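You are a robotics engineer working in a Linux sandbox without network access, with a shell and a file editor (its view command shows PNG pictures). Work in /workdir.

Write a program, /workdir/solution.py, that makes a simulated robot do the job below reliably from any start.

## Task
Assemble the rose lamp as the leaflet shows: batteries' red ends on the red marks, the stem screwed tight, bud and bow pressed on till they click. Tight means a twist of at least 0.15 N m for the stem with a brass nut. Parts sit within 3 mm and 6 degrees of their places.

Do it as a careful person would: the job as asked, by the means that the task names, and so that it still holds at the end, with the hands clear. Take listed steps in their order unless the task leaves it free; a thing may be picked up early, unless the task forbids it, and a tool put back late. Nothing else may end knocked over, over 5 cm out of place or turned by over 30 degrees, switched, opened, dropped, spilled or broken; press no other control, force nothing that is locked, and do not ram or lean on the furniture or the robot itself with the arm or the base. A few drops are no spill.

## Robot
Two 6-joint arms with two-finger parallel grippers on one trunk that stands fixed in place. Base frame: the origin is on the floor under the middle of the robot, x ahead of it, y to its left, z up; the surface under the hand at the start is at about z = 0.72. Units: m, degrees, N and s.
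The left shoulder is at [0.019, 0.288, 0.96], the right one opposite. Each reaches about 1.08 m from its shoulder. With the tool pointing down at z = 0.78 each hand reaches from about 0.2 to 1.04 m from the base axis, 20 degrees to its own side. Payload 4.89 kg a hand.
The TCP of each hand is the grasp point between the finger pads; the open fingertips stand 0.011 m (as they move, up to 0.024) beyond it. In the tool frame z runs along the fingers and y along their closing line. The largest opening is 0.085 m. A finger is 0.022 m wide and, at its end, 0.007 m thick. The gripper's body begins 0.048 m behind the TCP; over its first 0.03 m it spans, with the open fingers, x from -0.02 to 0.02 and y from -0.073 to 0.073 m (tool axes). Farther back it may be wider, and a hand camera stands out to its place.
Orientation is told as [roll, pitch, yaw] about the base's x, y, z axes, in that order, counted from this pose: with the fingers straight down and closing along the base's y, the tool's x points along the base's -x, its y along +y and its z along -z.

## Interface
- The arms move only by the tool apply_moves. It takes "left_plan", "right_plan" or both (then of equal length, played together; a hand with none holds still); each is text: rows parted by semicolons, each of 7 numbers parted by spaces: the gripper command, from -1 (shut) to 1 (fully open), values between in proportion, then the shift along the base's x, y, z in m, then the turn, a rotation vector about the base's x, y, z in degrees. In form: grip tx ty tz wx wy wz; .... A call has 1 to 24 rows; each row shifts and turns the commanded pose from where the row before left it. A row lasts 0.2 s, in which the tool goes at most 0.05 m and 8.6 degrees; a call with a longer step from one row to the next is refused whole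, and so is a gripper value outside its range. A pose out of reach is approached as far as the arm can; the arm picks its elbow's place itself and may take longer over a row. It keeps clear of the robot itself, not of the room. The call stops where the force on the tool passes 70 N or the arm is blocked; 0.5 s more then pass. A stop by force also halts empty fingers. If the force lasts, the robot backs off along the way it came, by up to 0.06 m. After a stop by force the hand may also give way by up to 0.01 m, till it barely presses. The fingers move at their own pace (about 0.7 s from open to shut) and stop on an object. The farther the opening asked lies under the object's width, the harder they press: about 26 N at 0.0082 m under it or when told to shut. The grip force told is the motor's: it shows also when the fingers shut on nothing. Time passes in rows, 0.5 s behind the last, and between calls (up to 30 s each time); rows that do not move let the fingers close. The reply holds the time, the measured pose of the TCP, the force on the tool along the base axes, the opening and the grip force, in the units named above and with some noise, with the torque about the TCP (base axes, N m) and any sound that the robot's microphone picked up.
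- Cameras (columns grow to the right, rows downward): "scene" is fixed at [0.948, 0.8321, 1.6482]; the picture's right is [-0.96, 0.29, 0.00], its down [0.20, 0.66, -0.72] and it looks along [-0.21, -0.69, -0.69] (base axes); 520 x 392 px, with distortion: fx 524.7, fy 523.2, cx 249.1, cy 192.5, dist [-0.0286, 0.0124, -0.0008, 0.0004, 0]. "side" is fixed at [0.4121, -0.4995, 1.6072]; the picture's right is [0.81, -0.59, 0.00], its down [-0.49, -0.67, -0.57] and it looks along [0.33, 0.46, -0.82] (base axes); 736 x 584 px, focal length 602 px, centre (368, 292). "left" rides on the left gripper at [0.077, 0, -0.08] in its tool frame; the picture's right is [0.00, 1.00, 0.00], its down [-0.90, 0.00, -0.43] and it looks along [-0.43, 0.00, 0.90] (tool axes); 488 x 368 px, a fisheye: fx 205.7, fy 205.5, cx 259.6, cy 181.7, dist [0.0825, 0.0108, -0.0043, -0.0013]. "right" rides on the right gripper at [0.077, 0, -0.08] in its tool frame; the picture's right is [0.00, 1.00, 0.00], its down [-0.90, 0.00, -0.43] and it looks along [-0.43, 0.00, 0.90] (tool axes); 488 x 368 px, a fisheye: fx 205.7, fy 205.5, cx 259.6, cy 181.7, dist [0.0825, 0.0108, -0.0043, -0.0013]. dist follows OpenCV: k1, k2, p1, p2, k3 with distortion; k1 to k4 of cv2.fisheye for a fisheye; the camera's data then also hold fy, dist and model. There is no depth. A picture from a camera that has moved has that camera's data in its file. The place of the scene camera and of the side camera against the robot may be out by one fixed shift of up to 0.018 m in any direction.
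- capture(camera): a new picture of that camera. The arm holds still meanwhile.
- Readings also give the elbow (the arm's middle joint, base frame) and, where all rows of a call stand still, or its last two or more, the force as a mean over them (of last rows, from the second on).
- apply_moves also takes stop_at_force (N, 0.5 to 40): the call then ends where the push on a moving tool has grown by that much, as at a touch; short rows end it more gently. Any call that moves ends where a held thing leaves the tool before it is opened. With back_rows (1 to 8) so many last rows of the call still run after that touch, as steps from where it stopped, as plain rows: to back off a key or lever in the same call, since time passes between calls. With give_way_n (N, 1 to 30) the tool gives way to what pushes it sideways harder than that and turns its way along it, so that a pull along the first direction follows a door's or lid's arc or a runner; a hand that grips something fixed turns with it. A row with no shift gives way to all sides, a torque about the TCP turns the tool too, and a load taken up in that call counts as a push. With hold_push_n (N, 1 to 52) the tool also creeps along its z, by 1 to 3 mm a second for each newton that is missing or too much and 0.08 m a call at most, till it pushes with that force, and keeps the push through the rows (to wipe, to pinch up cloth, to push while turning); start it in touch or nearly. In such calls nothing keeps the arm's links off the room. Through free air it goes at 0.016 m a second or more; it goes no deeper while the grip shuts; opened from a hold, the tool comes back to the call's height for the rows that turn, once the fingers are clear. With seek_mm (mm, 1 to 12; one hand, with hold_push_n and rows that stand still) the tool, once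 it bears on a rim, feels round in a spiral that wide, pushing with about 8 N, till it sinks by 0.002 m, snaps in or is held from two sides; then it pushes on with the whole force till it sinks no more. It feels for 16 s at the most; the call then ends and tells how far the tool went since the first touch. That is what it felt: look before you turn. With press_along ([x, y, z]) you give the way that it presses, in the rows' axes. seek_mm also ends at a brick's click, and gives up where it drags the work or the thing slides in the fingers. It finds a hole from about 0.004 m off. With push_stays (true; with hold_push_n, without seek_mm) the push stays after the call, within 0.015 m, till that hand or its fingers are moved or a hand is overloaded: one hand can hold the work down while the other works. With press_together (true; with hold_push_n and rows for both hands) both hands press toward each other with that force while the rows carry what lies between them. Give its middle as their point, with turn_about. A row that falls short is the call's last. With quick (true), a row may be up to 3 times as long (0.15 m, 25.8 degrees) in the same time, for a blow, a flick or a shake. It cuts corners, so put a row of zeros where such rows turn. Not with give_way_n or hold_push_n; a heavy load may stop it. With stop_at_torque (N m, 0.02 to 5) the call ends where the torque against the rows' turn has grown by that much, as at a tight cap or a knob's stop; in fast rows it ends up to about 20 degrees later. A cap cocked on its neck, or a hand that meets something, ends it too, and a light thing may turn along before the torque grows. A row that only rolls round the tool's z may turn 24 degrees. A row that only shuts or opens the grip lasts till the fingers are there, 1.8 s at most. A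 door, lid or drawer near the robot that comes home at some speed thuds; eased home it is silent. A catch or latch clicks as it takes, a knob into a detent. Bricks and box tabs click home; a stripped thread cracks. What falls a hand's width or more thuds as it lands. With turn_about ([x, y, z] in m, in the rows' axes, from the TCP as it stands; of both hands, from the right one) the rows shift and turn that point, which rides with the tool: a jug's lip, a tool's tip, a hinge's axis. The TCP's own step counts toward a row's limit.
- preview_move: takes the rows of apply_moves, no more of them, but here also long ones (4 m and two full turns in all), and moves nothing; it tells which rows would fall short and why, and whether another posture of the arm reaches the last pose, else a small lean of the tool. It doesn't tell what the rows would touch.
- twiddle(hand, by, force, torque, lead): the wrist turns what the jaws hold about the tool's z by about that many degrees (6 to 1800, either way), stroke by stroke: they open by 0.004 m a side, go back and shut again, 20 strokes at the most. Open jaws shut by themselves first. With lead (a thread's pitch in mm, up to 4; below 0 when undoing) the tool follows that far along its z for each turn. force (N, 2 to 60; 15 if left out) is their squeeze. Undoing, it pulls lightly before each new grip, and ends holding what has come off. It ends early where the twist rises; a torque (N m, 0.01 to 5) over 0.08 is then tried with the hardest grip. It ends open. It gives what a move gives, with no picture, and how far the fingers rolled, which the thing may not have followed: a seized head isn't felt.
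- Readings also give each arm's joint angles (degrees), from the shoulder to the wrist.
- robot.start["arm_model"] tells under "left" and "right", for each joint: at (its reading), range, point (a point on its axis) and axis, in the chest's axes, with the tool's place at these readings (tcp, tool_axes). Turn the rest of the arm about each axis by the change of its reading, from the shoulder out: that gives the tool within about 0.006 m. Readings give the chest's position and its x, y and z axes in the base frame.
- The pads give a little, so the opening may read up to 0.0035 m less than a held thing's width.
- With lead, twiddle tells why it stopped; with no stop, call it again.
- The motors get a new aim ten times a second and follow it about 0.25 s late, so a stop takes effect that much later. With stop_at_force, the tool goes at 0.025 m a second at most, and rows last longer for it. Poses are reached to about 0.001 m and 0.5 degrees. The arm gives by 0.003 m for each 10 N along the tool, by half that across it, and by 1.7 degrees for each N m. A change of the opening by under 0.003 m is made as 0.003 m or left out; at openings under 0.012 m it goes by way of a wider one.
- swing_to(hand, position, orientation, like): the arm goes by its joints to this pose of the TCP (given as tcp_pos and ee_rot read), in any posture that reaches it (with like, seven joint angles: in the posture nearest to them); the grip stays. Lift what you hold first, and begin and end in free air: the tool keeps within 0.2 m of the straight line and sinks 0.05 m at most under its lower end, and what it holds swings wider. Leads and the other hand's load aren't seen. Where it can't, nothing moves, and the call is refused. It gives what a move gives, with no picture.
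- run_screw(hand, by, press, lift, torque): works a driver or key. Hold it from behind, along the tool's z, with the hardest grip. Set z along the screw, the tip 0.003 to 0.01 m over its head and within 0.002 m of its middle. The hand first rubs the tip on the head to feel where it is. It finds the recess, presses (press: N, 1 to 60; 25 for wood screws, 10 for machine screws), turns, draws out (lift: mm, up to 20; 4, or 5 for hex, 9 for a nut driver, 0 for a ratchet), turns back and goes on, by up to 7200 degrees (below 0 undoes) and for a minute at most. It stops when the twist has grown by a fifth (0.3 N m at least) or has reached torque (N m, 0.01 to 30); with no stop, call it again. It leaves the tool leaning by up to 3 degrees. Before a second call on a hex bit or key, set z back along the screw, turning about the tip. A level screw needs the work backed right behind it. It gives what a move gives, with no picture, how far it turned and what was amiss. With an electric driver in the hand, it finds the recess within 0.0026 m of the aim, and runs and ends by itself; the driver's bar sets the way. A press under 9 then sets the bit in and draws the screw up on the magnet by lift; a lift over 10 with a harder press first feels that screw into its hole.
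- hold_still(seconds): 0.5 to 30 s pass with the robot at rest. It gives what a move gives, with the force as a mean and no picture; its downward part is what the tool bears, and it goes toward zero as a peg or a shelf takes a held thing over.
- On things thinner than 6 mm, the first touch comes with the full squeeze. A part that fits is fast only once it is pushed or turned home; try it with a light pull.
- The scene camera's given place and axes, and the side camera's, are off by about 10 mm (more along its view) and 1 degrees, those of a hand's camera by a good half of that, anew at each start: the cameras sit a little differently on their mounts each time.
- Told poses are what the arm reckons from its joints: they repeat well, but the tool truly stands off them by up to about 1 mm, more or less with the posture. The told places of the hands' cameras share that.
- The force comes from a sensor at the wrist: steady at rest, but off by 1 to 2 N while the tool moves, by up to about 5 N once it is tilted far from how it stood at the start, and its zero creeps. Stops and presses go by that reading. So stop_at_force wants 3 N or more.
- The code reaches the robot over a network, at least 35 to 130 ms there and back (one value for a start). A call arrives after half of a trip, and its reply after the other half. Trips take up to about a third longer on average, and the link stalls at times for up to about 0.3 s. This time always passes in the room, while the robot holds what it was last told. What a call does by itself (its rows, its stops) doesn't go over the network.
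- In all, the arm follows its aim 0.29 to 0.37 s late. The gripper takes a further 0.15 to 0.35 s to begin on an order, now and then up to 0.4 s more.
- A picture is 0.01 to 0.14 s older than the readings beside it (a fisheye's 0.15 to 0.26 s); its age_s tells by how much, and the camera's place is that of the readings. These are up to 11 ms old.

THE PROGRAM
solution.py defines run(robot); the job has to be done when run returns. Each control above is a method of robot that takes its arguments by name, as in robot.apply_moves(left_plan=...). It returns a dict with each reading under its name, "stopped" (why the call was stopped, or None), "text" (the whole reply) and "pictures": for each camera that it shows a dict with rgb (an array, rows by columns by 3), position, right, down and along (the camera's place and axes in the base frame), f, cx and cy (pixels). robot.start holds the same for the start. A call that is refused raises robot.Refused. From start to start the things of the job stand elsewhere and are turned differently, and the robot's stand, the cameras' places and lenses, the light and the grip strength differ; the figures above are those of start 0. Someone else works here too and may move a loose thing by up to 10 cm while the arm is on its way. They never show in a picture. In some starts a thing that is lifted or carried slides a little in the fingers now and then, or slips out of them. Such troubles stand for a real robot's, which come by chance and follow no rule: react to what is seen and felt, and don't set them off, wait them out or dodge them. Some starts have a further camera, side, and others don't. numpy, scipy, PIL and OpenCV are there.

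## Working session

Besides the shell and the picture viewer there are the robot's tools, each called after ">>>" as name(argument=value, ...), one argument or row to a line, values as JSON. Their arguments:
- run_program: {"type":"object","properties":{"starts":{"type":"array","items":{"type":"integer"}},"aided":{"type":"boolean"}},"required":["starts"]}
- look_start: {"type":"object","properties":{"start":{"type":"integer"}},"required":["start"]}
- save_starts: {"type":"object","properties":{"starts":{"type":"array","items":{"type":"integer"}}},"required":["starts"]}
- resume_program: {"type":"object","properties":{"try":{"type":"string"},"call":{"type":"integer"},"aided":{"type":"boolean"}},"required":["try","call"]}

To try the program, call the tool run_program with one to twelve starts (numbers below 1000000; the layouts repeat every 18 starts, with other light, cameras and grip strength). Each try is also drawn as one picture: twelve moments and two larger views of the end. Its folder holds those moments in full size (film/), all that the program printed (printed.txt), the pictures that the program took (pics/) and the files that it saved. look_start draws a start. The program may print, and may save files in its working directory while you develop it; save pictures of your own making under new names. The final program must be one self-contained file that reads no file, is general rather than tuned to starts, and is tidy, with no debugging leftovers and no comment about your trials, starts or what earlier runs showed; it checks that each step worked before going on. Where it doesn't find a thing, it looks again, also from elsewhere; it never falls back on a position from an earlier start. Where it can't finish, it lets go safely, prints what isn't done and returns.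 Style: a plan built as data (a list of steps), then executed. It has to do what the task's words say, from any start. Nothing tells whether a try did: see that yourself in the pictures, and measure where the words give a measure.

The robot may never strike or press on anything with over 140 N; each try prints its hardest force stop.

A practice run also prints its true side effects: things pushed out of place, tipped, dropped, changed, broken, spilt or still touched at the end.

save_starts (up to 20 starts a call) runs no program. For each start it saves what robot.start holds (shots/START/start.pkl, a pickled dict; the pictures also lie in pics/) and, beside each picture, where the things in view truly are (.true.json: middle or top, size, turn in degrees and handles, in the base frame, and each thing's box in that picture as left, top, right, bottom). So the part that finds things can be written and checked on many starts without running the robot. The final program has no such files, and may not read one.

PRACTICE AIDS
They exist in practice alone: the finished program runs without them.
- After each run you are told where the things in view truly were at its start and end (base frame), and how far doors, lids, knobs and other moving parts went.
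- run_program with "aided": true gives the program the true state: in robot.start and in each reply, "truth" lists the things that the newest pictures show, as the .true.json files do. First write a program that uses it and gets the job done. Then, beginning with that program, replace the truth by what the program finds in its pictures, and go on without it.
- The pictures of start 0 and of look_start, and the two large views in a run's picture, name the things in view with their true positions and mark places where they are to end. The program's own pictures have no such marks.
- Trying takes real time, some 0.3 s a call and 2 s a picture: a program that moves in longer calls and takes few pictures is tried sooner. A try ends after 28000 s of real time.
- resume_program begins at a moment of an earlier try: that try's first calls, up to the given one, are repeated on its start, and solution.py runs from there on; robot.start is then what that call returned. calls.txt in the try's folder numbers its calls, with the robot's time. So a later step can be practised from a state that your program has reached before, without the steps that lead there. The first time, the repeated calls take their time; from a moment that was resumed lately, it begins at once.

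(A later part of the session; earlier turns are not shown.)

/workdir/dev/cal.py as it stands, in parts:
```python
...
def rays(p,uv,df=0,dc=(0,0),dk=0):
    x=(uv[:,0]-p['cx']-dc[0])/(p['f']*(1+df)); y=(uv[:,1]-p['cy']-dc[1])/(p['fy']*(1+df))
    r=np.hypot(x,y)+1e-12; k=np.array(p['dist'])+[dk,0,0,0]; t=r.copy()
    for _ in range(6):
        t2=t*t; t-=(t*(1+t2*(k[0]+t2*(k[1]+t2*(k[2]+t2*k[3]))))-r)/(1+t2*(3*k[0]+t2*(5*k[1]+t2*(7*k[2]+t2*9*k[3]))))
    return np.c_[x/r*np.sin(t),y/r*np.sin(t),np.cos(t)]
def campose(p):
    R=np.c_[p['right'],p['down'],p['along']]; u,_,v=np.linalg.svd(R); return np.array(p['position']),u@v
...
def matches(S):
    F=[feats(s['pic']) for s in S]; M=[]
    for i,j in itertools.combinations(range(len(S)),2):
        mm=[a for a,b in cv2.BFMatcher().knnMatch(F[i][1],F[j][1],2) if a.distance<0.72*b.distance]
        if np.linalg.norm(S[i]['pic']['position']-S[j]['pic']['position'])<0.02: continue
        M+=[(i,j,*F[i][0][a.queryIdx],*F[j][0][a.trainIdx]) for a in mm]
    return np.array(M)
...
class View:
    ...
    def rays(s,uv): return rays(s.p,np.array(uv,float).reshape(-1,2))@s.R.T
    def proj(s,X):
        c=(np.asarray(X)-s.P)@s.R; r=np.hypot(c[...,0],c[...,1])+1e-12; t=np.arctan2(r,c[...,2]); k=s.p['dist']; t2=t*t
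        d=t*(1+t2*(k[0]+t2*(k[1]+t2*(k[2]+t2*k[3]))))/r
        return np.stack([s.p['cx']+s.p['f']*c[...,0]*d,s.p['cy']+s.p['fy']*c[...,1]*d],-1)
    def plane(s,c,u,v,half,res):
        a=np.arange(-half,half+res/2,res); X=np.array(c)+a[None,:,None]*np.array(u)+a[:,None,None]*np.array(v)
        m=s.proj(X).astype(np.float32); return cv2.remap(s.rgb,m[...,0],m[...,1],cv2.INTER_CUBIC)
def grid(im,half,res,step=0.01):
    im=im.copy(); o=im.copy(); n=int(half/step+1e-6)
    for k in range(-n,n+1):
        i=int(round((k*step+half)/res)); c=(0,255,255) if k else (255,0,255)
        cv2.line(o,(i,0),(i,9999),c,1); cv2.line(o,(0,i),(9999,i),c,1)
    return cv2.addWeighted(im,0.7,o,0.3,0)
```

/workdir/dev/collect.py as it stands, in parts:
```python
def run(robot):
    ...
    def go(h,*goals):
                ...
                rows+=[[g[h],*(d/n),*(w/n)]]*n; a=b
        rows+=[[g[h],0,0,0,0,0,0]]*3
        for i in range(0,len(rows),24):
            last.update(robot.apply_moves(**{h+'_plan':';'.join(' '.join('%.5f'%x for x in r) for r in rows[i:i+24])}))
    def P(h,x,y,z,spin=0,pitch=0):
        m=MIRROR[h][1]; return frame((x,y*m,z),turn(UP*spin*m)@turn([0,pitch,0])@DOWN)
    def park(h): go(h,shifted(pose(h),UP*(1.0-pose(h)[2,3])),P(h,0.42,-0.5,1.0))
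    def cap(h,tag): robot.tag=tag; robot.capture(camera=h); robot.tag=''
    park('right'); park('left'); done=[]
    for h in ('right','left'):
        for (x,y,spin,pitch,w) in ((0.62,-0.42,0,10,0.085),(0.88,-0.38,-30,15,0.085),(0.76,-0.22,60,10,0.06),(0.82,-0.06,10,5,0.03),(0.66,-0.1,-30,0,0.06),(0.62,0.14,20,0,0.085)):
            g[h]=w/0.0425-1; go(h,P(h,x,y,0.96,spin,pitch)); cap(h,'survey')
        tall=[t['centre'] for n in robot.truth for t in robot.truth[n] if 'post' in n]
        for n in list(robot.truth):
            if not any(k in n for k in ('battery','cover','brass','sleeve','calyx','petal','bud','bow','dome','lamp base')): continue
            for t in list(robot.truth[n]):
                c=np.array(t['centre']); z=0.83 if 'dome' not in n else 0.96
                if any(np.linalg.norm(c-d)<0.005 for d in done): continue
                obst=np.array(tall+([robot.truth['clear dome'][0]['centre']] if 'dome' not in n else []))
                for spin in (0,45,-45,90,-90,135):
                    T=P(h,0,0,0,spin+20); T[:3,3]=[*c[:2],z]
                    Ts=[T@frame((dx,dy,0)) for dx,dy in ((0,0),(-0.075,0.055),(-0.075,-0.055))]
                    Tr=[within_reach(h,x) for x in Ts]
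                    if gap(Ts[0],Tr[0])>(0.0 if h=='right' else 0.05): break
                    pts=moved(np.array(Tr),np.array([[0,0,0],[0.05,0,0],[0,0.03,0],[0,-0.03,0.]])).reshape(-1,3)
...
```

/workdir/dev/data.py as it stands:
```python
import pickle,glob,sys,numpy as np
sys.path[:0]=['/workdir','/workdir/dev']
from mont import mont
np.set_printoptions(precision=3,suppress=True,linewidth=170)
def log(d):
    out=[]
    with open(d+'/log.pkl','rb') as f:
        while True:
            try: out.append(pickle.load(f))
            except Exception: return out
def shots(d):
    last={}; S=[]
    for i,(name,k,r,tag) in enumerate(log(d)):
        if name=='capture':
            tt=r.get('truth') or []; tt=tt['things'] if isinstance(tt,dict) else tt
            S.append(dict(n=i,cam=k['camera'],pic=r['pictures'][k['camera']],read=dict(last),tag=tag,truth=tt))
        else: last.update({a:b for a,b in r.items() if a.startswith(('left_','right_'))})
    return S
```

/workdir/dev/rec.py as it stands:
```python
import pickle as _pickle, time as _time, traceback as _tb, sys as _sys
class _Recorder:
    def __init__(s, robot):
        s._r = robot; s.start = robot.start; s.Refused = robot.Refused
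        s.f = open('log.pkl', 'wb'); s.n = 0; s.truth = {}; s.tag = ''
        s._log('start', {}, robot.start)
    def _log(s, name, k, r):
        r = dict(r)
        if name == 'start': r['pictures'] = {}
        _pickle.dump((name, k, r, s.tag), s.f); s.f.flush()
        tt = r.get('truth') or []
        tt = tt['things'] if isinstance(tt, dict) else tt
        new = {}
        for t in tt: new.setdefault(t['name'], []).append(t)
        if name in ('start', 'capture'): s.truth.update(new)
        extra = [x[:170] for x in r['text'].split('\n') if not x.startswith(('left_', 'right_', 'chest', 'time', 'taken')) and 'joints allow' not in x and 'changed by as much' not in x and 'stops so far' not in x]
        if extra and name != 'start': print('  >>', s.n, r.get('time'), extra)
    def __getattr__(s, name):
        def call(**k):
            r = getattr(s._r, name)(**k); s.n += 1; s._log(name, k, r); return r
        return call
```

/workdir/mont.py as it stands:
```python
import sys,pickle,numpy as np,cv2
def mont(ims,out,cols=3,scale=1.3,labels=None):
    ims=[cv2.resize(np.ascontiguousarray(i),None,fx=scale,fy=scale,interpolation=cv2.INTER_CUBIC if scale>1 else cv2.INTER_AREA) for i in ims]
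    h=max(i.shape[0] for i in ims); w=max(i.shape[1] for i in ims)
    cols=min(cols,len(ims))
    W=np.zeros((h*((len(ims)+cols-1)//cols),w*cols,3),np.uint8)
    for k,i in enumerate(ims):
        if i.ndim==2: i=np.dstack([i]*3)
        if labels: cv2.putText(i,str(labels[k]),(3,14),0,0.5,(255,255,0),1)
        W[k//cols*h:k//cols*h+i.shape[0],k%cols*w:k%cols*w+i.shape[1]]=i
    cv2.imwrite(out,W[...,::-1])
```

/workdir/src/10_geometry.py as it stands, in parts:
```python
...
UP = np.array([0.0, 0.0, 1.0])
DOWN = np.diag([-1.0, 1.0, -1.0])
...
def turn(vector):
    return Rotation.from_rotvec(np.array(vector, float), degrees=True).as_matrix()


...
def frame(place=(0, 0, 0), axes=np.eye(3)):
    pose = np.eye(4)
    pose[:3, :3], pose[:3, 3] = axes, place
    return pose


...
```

```bash
cd /workdir && cat > /tmp/a.py <<'E'
from data import *
import cal,cv2,os
exec(open('src/10_geometry.py').read())
RC=pickle.load(open('dev/refcal.pkl','rb'))
for d in ['runs/030_start30','runs/029_start18','runs/030_start26','runs/030_start24']:
    A=[s for s in shots(d) if s['cam']=='right']; A=A[:6]+A[6::2]
    M=cal.matches(A)
    P=np.array([cal.campose(s['pic'])[0] for s in A]); R=np.array([cal.campose(s['pic'])[1] for s in A]); p=A[0]['pic']; n=len(A)
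    def res(x,M,full=False):
        I,J=M[:,0].astype(int),M[:,1].astype(int); e=x[6:].reshape(n,6)
        Rc=Rotation.from_rotvec(e[:,3:],degrees=True).as_matrix()@R@turn(x[3:6]); Pc=P+R@x[:3]/1000+e[:,:3]/1000
        a=np.einsum('nij,nj->ni',Rc[I],cal.rays(p,M[:,2:4])); b=np.einsum('nij,nj->ni',Rc[J],cal.rays(p,M[:,4:6]))
        t=Pc[J]-Pc[I]; na=np.cross(t,a); nb=np.cross(t,b)
        r=206*(na*b).sum(1)/np.sqrt((na**2).sum(1)+(nb**2).sum(1))
        return np.r_[r,0.2*(e/[0.7,0.7,0.7,0.2,0.2,0.2]).ravel()] if full else r
    x=np.r_[RC[d,'right'],np.zeros(6*n)]
    for th in (2,1):
        Mi=M[abs(res(x,M))<th]; Mi=Mi[::len(Mi)//3000+1]
        x=least_squares(res,x,args=(Mi,True),loss='soft_l1',f_scale=0.25).x
    print(d,x[:6],RC[d,'right'],np.median(abs(res(x,Mi))))
    for s,e in zip(A,x[6:].reshape(n,6)): 
        if d[-2:] in('30','18'): print('  ',s['read']['right_tcp_pos'],s['read']['right_ee_rot'],e.round(2))
    print(x[6:].reshape(n,6).std(0))
E
./py /tmp/a.py
```

```text
runs/030_start30 [  5.285   2.415 -11.472  -0.071  -0.39    0.019] [  5.104   2.157 -10.84   -0.046  -0.433   0.123] 0.12656514167592675
   [0.6197, -0.4196, 0.9597] [0.0, 9.9, -0.3] [-0.02  1.01 -0.99 -0.15 -0.39  0.04]
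   [0.8774, -0.3794, 0.9602] [-0.1, 14.8, -29.8] [-0.15 -0.53 -0.23  0.16  0.12  0.01]
   [0.7607, -0.2193, 0.9601] [0.1, 10.2, 59.7] [-0.1  -0.02  0.5  -0.01 -0.01  0.  ]
   [0.8192, -0.0607, 0.9598] [0.1, 4.8, 10.4] [-0.23  0.9   0.22 -0.03  0.08 -0.05]
   [0.6606, -0.1001, 0.9598] [-0.2, 0.1, -30.1] [ 0.5  -0.27 -0.28  0.05  0.04  0.09]
   [0.6196, 0.1405, 0.9599] [0.2, -0.2, 20.0] [-0.2   0.66 -0.09 -0.03  0.03  0.01]
   [0.8009, -0.1899, 0.8302] [0.0, 0.2, 20.0] [-0.5  -0.2   0.01  0.08 -0.06  0.02]
   [0.8896, -0.2163, 0.8299] [-0.3, -0.2, 20.0] [ 0.33 -0.4  -0.13  0.08  0.13 -0.06]
   [0.6951, -0.0732, 0.8299] [-0.1, -0.2, 19.9] [-0.07 -0.24 -0.55 -0.02  0.05  0.05]
   [0.8629, -0.3269, 0.8293] [0.2, 0.2, 110.1] [-0.04 -0.25  0.36  0.14  0.12 -0.17]
   [0.8874, -0.2392, 0.8298] [-0.2, -0.2, 110.1] [ 0.4   0.23 -0.15  0.05  0.14 -0.11]
   [0.5652, 0.1021, 0.8296] [0.1, 0.1, 154.9] [-0.28  0.07  0.16  0.01 -0.02  0.1 ]
   [0.6651, -0.0026, 0.8305] [-0.1, -0.2, 20.1] [ 0.35 -0.48 -0.39 -0.01  0.06  0.02]
   [0.7537, -0.0293, 0.8302] [0.3, 0.2, 20.1] [ 0.25 -0.49  0.02  0.04  0.04  0.  ]
   [0.8254, -0.3887, 0.9603] [-0.2, 0.1, 20.1] [ 0.1   0.16  0.35  0.01  0.01 -0.01]
   [0.7378, -0.0328, 0.8302] [0.4, 0.0, 20.0] [ 0.32  0.1  -0.16 -0.04  0.08 -0.03]
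   [0.8261, -0.059, 0.8296] [-0.1, 0.0, 19.9] [-0.52 -0.   -0.04  0.01 -0.06 -0.03]
   [0.8819, -0.0336, 0.8303] [0.0, -0.1, 19.9] [-0.37  0.21  0.19 -0.06  0.03 -0.  ]
   [0.7456, -0.3176, 0.8306] [-0.2, 0.2, 155.0] [ 0.11 -0.07  0.44  0.15 -0.01  0.01]
   [0.7013, -0.236, 0.8297] [-0.1, 0.1, 155.0] [0.11 0.12 0.51 0.1  0.01 0.1 ]
[0.292 0.421 0.367 0.076 0.109 0.065]
runs/029_start18 [ 1.103  3.709  0.597  0.176 -0.03   0.088] [ 0.991  4.504 -1.619  0.172 -0.012  0.187] 0.15186498703116932
   [0.6193, -0.4202, 0.9601] [0.0, 9.8, -0.1] [-0.1  -0.18 -0.3   0.02 -0.07 -0.02]
   [0.8773, -0.3797, 0.9598] [0.0, 15.3, -29.7] [-0.17 -0.1  -0.11  0.03 -0.09 -0.1 ]
   [0.7601, -0.2199, 0.9607] [0.0, 9.7, 59.7] [ 0.28  0.48  0.09 -0.02 -0.    0.02]
   [0.8201, -0.06, 0.9595] [0.1, 5.4, 10.1] [-0.96  0.96  0.02 -0.07 -0.1   0.06]
   [0.6596, -0.1001, 0.9595] [0.1, -0.1, -30.1] [-0.05  0.42 -0.57 -0.02 -0.07  0.01]
   [0.6204, 0.1405, 0.9609] [-0.3, 0.1, 20.1] [ 0.27  0.76 -0.15 -0.06  0.05 -0.03]
   [0.7396, -0.1338, 0.8297] [0.0, -0.1, 20.2] [ 0.12 -0.03  0.24  0.    0.09 -0.06]
   [0.828, -0.16, 0.8303] [-0.1, 0.1, 20.1] [-0.52 -0.26  0.04  0.09 -0.04 -0.02]
   [0.642, -0.0464, 0.83] [-0.2, -0.1, 20.1] [ 0.07  0.11  0.14 -0.05  0.03 -0.02]
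   [0.5923, -0.0074, 0.8301] [0.2, 0.2, 19.6] [ 0.32  0.31 -0.57 -0.07  0.05 -0.06]
   [0.6815, -0.034, 0.8301] [-0.2, -0.1, 20.1] [-0.19 -0.34 -0.03 -0.02  0.   -0.02]
   [0.8412, -0.2094, 0.8296] [0.1, 0.0, 19.6] [ 0.26 -0.17  0.05  0.04  0.11 -0.01]
   [0.7328, 0.0579, 0.8302] [-0.2, -0.1, -24.7] [-0.11  0.08  0.02 -0.12 -0.03  0.06]
   [0.7776, -0.0234, 0.8293] [0.2, -0.1, -25.1] [ 0.32 -0.33  0.38  0.05  0.26  0.07]
   [0.8271, 0.0651, 0.8299] [-0.3, -0.1, -24.6] [-0.46 -0.12  0.39 -0.07  0.16  0.05]
   [0.6635, -0.4, 0.9603] [0.4, -0.2, 20.0] [ 0.57  0.11  0.    0.02  0.01 -0.  ]
   [0.7531, -0.4264, 0.9599] [-0.1, 0.2, 20.1] [ 0.21 -0.77 -0.49  0.1  -0.07  0.02]
   [0.7696, -0.097, 0.8299] [-0.4, -0.2, 110.2] [-0.14 -0.72  0.99  0.09  0.18  0.06]
[0.359 0.442 0.363 0.062 0.098 0.045]
runs/030_start26 [-1.909  0.122 -9.41   0.115 -0.869 -0.274] [ -1.599   2.283 -13.251   0.114  -0.815  -0.168] 0.07882968614491148
[0.377 0.381 0.375 0.073 0.066 0.068]
runs/030_start24 [-2.622  0.29   4.621  0.157 -0.095  0.002] [-3.29   1.849  1.229  0.159 -0.143  0.049] 0.13854614850270172
[0.426 0.163 0.313 0.048 0.069 0.036]
```

```bash
cd /workdir && python - <<'E'
s=open('dev/collect.py').read()
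head=s[:s.index("    park('right'); park('left')")]
body='''    park('right'); park('left')
    for (x,y,spin,pitch) in ((0.62,-0.42,0,10),(0.66,-0.1,-30,0),(0.62,-0.42,0,10),(0.66,-0.1,60,0),(0.66,-0.1,-30,0)):
        go('right',P('right',x,y,0.96,spin,pitch))
        for k in range(3): cap('right','settle'); last.update(robot.hold_still(seconds=0.5))
    go('right',P('right',0.52,-0.12,1.0,90))
    go('left',frame((0.52,0.2,1.1),turn(UP*-90)@DOWN),frame((0.52,0.03,1.1),turn([-60,0,0])@turn(UP*-90)@DOWN))
    for z,spin,w in ((1.06,90,0.085),(1.06,90,0.02),(1.06,0,0.02),(0.95,0,0.02),(0.95,-90,0.05),(1.06,-90,0.05)):
        g['right']=w/0.0425-1; go('right',P('right',0.52,-0.12,z,spin)); go('right',P('right',0.52,-0.12,z,spin)); cap('left','hand')
'''
open('solution.py','w').write(open('src/10_geometry.py').read()+open('dev/rec.py').read()+head+body)
E
```

```text
(no output)
```

>>> run_program(
  starts=[30],
  aided=true,
)

```text
start 30: the program ran to its end; ended at 78 s after 57 calls; force stops 0; side effects: none; picture: runs/031_start30/film.png
truly, at the start (base frame, m): round lamp base middle [0.8, -0.19, 0.745], turned -90.0 degrees; white battery with a red end middle [0.644, -0.151, 0.727], turned 98.0 degrees; white battery with a red end middle [0.674, -0.438, 0.727], turned 117.0 degrees; moss green cover middle [0.862, -0.328, 0.729], turned 2.0 degrees; sleeve with two leaves middle [0.925, 0.166, 0.737], turned 62.0 degrees; pale green calyx middle [0.656, 0.121, 0.728], turned -102.0 degrees; wide red petal cup middle [0.756, 0.061, 0.747], turned -91.0 degrees; narrow pink petal cup middle [0.664, -0.003, 0.739], turned -60.0 degrees; clear dome middle [0.774, -0.466, 0.813], turned 169.0 degrees; stem with a brass nut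 middle [0.737, -0.033, 0.742], turned -76.0 degrees; cream light bud middle [0.867, -0.1, 0.729], turned 72.0 degrees; purple rosette bow middle [0.746, -0.318, 0.732], turned -66.0 degrees; white name card middle [0.67, 0.245, 0.745], turned -90.0 degrees; yellow posy middle [0.73, 0.205, 0.754], turned -90.0 degrees; gold grooved post middle [0.785, 0.205, 0.812], turned -180.0 degrees; yellow posy middle [0.73, 0.285, 0.754], turned -90.0 degrees
truly, at the end (base frame, m): round lamp base middle [0.8, -0.19, 0.745], turned -90.0 degrees; white battery with a red end middle [0.644, -0.151, 0.727], turned 98.0 degrees; white battery with a red end middle [0.674, -0.438, 0.727], turned 117.0 degrees; moss green cover middle [0.862, -0.328, 0.729], turned 2.0 degrees; sleeve with two leaves middle [0.925, 0.166, 0.737], turned 62.0 degrees; pale green calyx middle [0.656, 0.121, 0.728], turned -102.0 degrees; wide red petal cup middle [0.756, 0.061, 0.747], turned -91.0 degrees; narrow pink petal cup middle [0.664, -0.003, 0.739], turned -60.0 degrees; clear dome middle [0.774, -0.466, 0.813], turned 169.0 degrees; stem with a brass nut middle [0.737, -0.033, 0.742], turned -76.0 degrees; cream light bud middle [0.867, -0.1, 0.729], turned 72.0 degrees; purple rosette bow middle [0.746, -0.318, 0.732], turned -66.0 degrees; gold grooved post middle [0.785, 0.205, 0.812], turned -180.0 degrees; yellow posy middle [0.73, 0.205, 0.754], turned -90.0 degrees; white name card middle [0.67, 0.245, 0.745], turned -90.0 degrees
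```

```bash
cd /workdir && cat > /tmp/a.py <<'E'
from data import *
import cal,cv2
RC=pickle.load(open('dev/refcal.pkl','rb'))
S=shots('runs/031_start30')
np.set_printoptions(precision=6); print(S[0]['pic']['along'],S[0]['pic']['position']);np.set_printoptions(precision=3)
for i in range(0,15,3):
    g=[cv2.cvtColor(s['pic']['rgb'],cv2.COLOR_RGB2GRAY)[30:200,130:390].astype(np.float32) for s in S[i:i+3]]
    out=[]
    for k in (0,1):
        W=cv2.findTransformECC(g[2],g[k],np.eye(2,3,dtype=np.float32),cv2.MOTION_EUCLIDEAN)[1]
        Pa,Ra=cal.campose(S[i+k]['pic']); Pb,Rb=cal.campose(S[i+2]['pic'])
        out+=[W[:,2].round(2),round(float(np.degrees(W[1,0])),2),(cal.Rot.from_matrix(Rb.T@Ra).as_rotvec(degrees=True)).round(2),'|']
    print(*out)
ims=[]
for s in S[15:]:
    v=cal.View(s['pic'],RC['runs/030_start30','left']); c=np.array(s['read']['right_tcp_pos'])+[0,0,0.08]
    v.rgb=(255*(v.rgb/255.)**0.6).astype(np.uint8)
    ims.append(cal.grid(v.plane(c,(1,0,0),(0,0,-1),0.12,0.00046),0.12,0.00046,0.02))
mont(ims,'v/a.png',3,1)
E
./py /tmp/a.py
```

```text
[ 0.27   -0.0056 -0.9628] [ 0.5564 -0.4195  1.0524]
[ 0.02 -0.02] 0.01 [0. 0. 0.] | [ 0.01 -0.03] 0.01 [-0.  0. -0.] |
[-0.02 -0.  ] -0.0 [0. 0. 0.] | [ 0. -0.] 0.0 [ 0.   -0.01  0.  ] |
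[0.06 0.03] 0.01 [ 0.01 -0.   -0.01] | [-0.01 -0.01] -0.0 [-0. -0. -0.] |
[-0.   -0.06] 0.03 [-0.    0.01 -0.  ] | [-0.    0.02] -0.01 [ 0. -0. -0.] |
[-0.02  0.01] -0.01 [-0.    0.    0.01] | [0.01 0.02] -0.0 [0. 0. 0.] |
```

View /workdir/v/a.png

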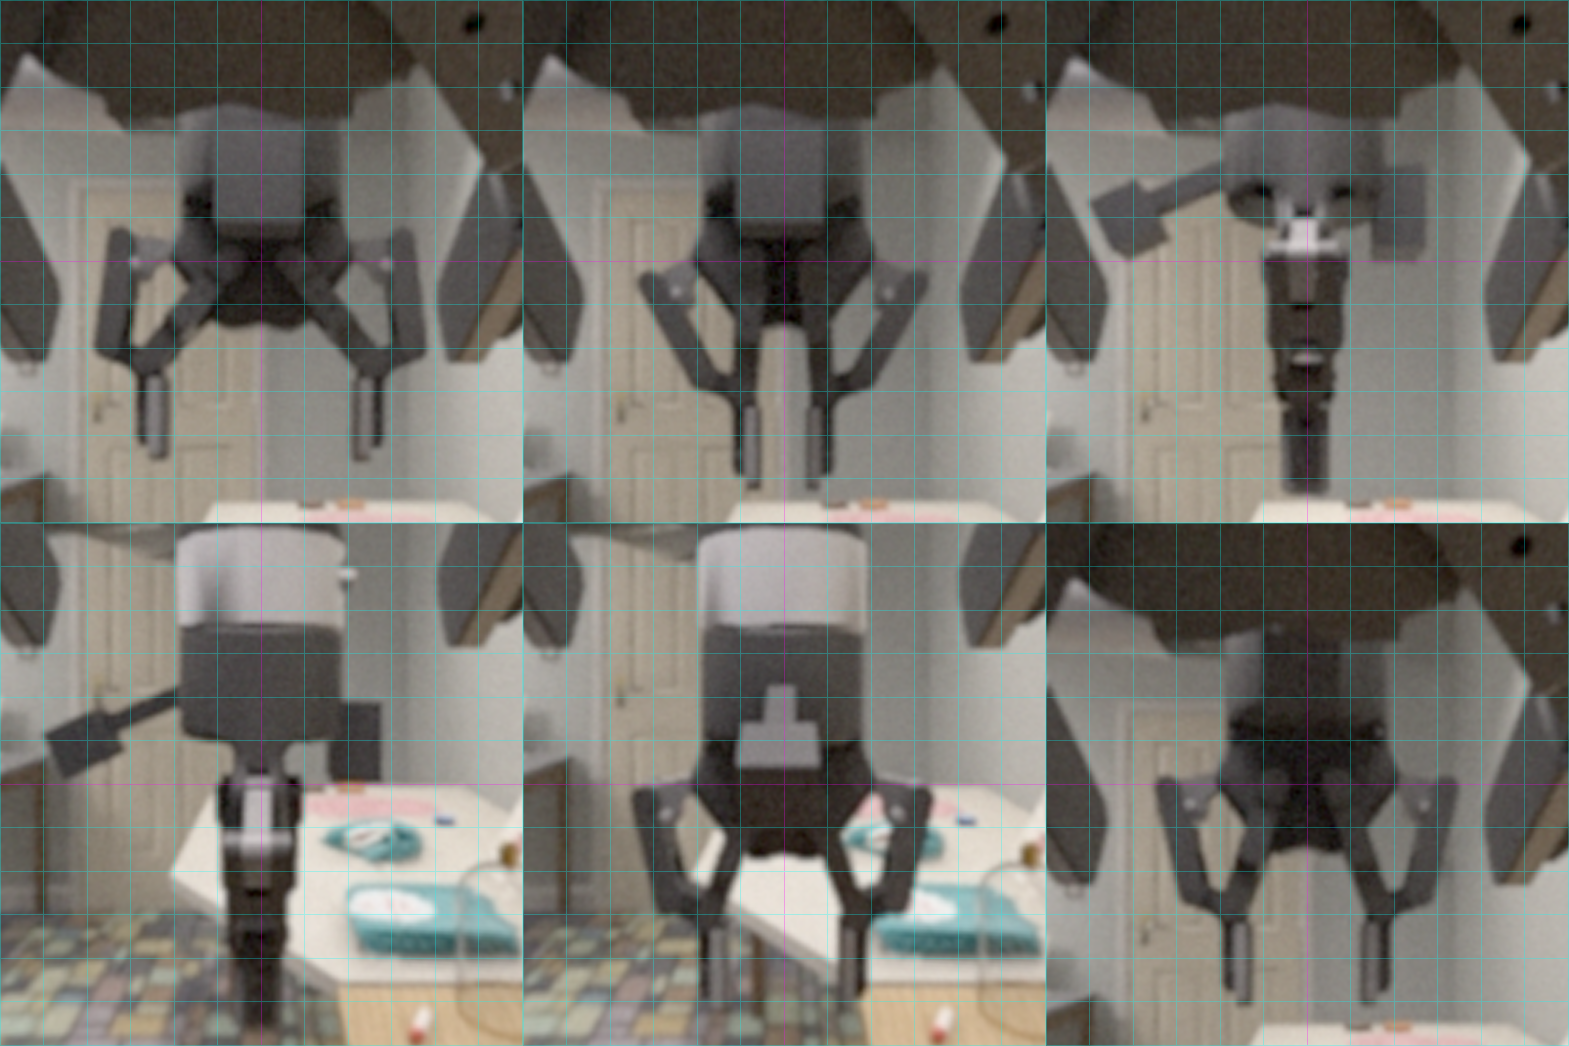

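```bash
cd /workdir && cat > /tmp/a.py <<'E'
from data import *
import cal,cv2
RC=pickle.load(open('dev/refcal.pkl','rb'))
def wood(rgb):
    L=np.log(cv2.resize(rgb,None,fx=.25,fy=.25,interpolation=cv2.INTER_AREA).reshape(-1,3)+4.)
    L=L[L[:,0]>np.log(70)]; c=-np.diff(L,axis=1); m=np.array([.22,.38])
    for r in (.18,.12,.08,.05,.04,.04):
        k=np.linalg.norm(c-m,axis=1)<r; m=np.median(c[k],0)
    return np.r_[m,np.exp(np.percentile(L[k,1],[10,50,90])),k.sum()]
for d in sorted(glob.glob('runs/029_*')+glob.glob('runs/030_*')):
    S=shots(d)
    for h in ('right','left'):
        W=np.array([wood(s['pic']['rgb']) for s in S if s['cam']==h])
        print(d[-2:],h[0],'u',np.percentile(W[:,0],[0,20,50,80,100]).round(2),'v',np.percentile(W[:,1],[0,20,50,80,100]).round(2),'G',np.percentile(W[:,3],[0,50,100]).round(),'spread',np.median(W[:,2]/W[:,3]).round(2),np.median(W[:,4]/W[:,3]).round(2),W[:,5].min())
E
./py /tmp/a.py
```

```text
18 r u [0.16 0.17 0.17 0.18 0.18] v [0.28 0.3  0.31 0.32 0.32] G [132. 142. 160.] spread 0.81 1.12 1269.0
18 l u [0.22 0.22 0.22 0.23 0.23] v [0.34 0.35 0.35 0.36 0.36] G [133. 146. 159.] spread 0.82 1.18 1645.0
19 r u [0.17 0.17 0.17 0.18 0.18] v [0.3  0.31 0.32 0.33 0.35] G [ 99. 114. 126.] spread 0.82 1.1 1115.0
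19 l u [0.21 0.21 0.21 0.21 0.22] v [0.33 0.34 0.35 0.35 0.36] G [149. 160. 177.] spread 0.79 1.17 1706.0
21 r u [0.19 0.19 0.2  0.2  0.2 ] v [0.31 0.32 0.33 0.34 0.35] G [140. 159. 169.] spread 0.83 1.14 1016.0
21 l u [0.2  0.21 0.21 0.21 0.22] v [0.33 0.34 0.34 0.36 0.36] G [135. 159. 183.] spread 0.78 1.16 1635.0
27 r u [0.19 0.19 0.19 0.2  0.2 ] v [0.3  0.32 0.33 0.34 0.34] G [126. 150. 169.] spread 0.81 1.13 1368.0
27 l u [0.21 0.22 0.22 0.22 0.22] v [0.33 0.34 0.34 0.35 0.35] G [146. 158. 174.] spread 0.8 1.15 1640.0
20 r u [0.21 0.21 0.21 0.22 0.22] v [0.32 0.33 0.34 0.35 0.36] G [131. 148. 166.] spread 0.82 1.15 1301.0
20 l u [0.21 0.21 0.21 0.22 0.22] v [0.32 0.33 0.34 0.35 0.35] G [143. 151. 157.] spread 0.82 1.13 1448.0
22 r u [0.15 0.16 0.16 0.17 0.17] v [0.28 0.29 0.29 0.3  0.31] G [132. 154. 175.] spread 0.83 1.13 973.0
22 l u [0.18 0.19 0.19 0.19 0.19] v [0.33 0.34 0.34 0.35 0.35] G [145. 157. 176.] spread 0.78 1.15 1513.0
23 r u [0.22 0.22 0.23 0.23 0.23] v [0.31 0.32 0.32 0.33 0.34] G [135. 150. 170.] spread 0.82 1.15 1160.0
23 l u [0.21 0.21 0.22 0.22 0.22] v [0.25 0.26 0.27 0.28 0.29] G [142. 149. 167.] spread 0.79 1.21 1875.0
24 r u [0.16 0.16 0.17 0.17 0.18] v [0.28 0.28 0.29 0.3  0.31] G [126. 138. 160.] spread 0.82 1.15 1154.0
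24 l u [0.21 0.22 0.22 0.22 0.22] v [0.3  0.32 0.32 0.33 0.34] G [128. 151. 161.] spread 0.8 1.13 1486.0
25 r u [0.18 0.19 0.19 0.19 0.2 ] v [0.29 0.31 0.32 0.33 0.33] G [135. 151. 165.] spread 0.83 1.14 1222.0
25 l u [0.25 0.25 0.25 0.26 0.26] v [0.35 0.36 0.37 0.37 0.38] G [158. 171. 180.] spread 0.79 1.14 1211.0
26 r u [0.18 0.18 0.18 0.19 0.19] v [0.33 0.33 0.34 0.35 0.36] G [152. 172. 190.] spread 0.81 1.16 933.0
26 l u [0.18 0.18 0.19 0.19 0.19] v [0.3  0.31 0.32 0.32 0.33] G [156. 173. 189.] spread 0.78 1.15 1818.0
30 r u [0.19 0.19 0.2  0.2  0.2 ] v [0.3  0.31 0.32 0.34 0.34] G [141. 157. 175.] spread 0.83 1.1 1418.0
30 l u [0.21 0.21 0.21 0.22 0.22] v [0.3  0.31 0.32 0.32 0.34] G [123. 147. 166.] spread 0.81 1.16 1121.0
34 r u [0.14 0.15 0.15 0.15 0.15] v [0.26 0.28 0.29 0.3  0.31] G [138. 157. 181.] spread 0.83 1.12 900.0
34 l u [0.15 0.15 0.16 0.16 0.16] v [0.27 0.27 0.28 0.28 0.29] G [153. 169. 183.] spread 0.8 1.17 1671.0
```

```bash
cd /workdir && cat > /tmp/a.py <<'E'
from data import *
import cal,cv2
RC=pickle.load(open('dev/refcal.pkl','rb'))
def norm(rgb):
    F=np.log(rgb+np.float32(6)); L=cv2.resize(F,None,fx=.25,fy=.25,interpolation=cv2.INTER_AREA).reshape(-1,3)
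    L=L[L[:,0]>np.log(70)]; c=-np.diff(L,axis=1); m=np.array([.2,.32])
    for r in (.15,.1,.05,.04):
        k=np.linalg.norm(c-m,axis=1)<r; m=np.median(c[k],0)
    F=F-np.median(L[k],0); return np.dstack([F[...,0]-F[...,1],F[...,1]-F[...,2],F[...,1]])
names=['lamp base','battery','cover','sleeve','calyx','red petal','pink petal','brass','bud','bow','dome','post']
D={n:[] for n in names}
for d in sorted(glob.glob('runs/029_*')+glob.glob('runs/030_*')):
    for s in shots(d):
        v=cal.View(s['pic'],RC[d,s['cam']]); N=norm(v.rgb); g=cv2.morphologyEx(cv2.blur(N,(2,2)),cv2.MORPH_GRADIENT,np.ones((3,3))).max(2)
        for t in s['truth']:
            for n in names:
                if n in t['name'] and (n in s['tag'] or n=='post' and s['tag']=='survey'):
                    c=np.array(t['centre']); r=max(t['size'])/2
                    if n=='dome': c[2]=0.89; r=0.012
                    if n=='post': r=0.015
                    if np.linalg.norm(c-v.P)>0.3: continue
                    uv=v.proj(c); m=np.zeros(g.shape,np.uint8); cv2.circle(m,tuple(uv.round().astype(int)),int(r*206/np.linalg.norm(c-v.P)),1,-1)
                    k=(m>0)&(g<0.45); D[n].append(np.c_[N[k],v.rgb[k]])
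ims=[]
for n in names:
    A=np.vstack(D[n]); np.random.shuffle(A); A=A[:40000]
    im=np.full((400,390,3),40,np.uint8); 
    for a in np.arange(-2,3,0.5):
        cv2.line(im,(int(110+a*110),0),(int(110+a*110),400),(90,90,90) if a else (200,200,200)); cv2.line(im,(0,int(230-a*110)),(400,int(230-a*110)),(90,90,90) if a else (200,200,200))
    x=(110+A[:,0]*110).astype(int).clip(0,389); y=(230-A[:,1]*110).astype(int).clip(0,399); im[y,x]=A[:,3:]
    ims.append(im)
mont(ims,'v/a.png',4,1,names)
for n in ('bud','battery'):
    A=np.vstack(D[n]); A=A[(A[:,0]<-0.08)&(A[:,0]>-0.3)&(A[:,2]>-0.3)]; print(n,np.percentile(A[:,:3],[2,10,30,50,70,90,98],axis=0).T)
E
./py /tmp/a.py
```

```text
bud [[-0.198 -0.18  -0.137 -0.113 -0.097 -0.086 -0.081]
 [-0.232 -0.146 -0.089 -0.065 -0.048 -0.027 -0.008]
 [-0.007  0.271  0.357  0.408  0.442  0.488  0.523]]
battery [[-0.192 -0.178 -0.165 -0.155 -0.145 -0.119 -0.09 ]
 [-0.334 -0.314 -0.296 -0.284 -0.266 -0.233 -0.189]
 [-0.135  0.06   0.249  0.356  0.424  0.492  0.534]]
```

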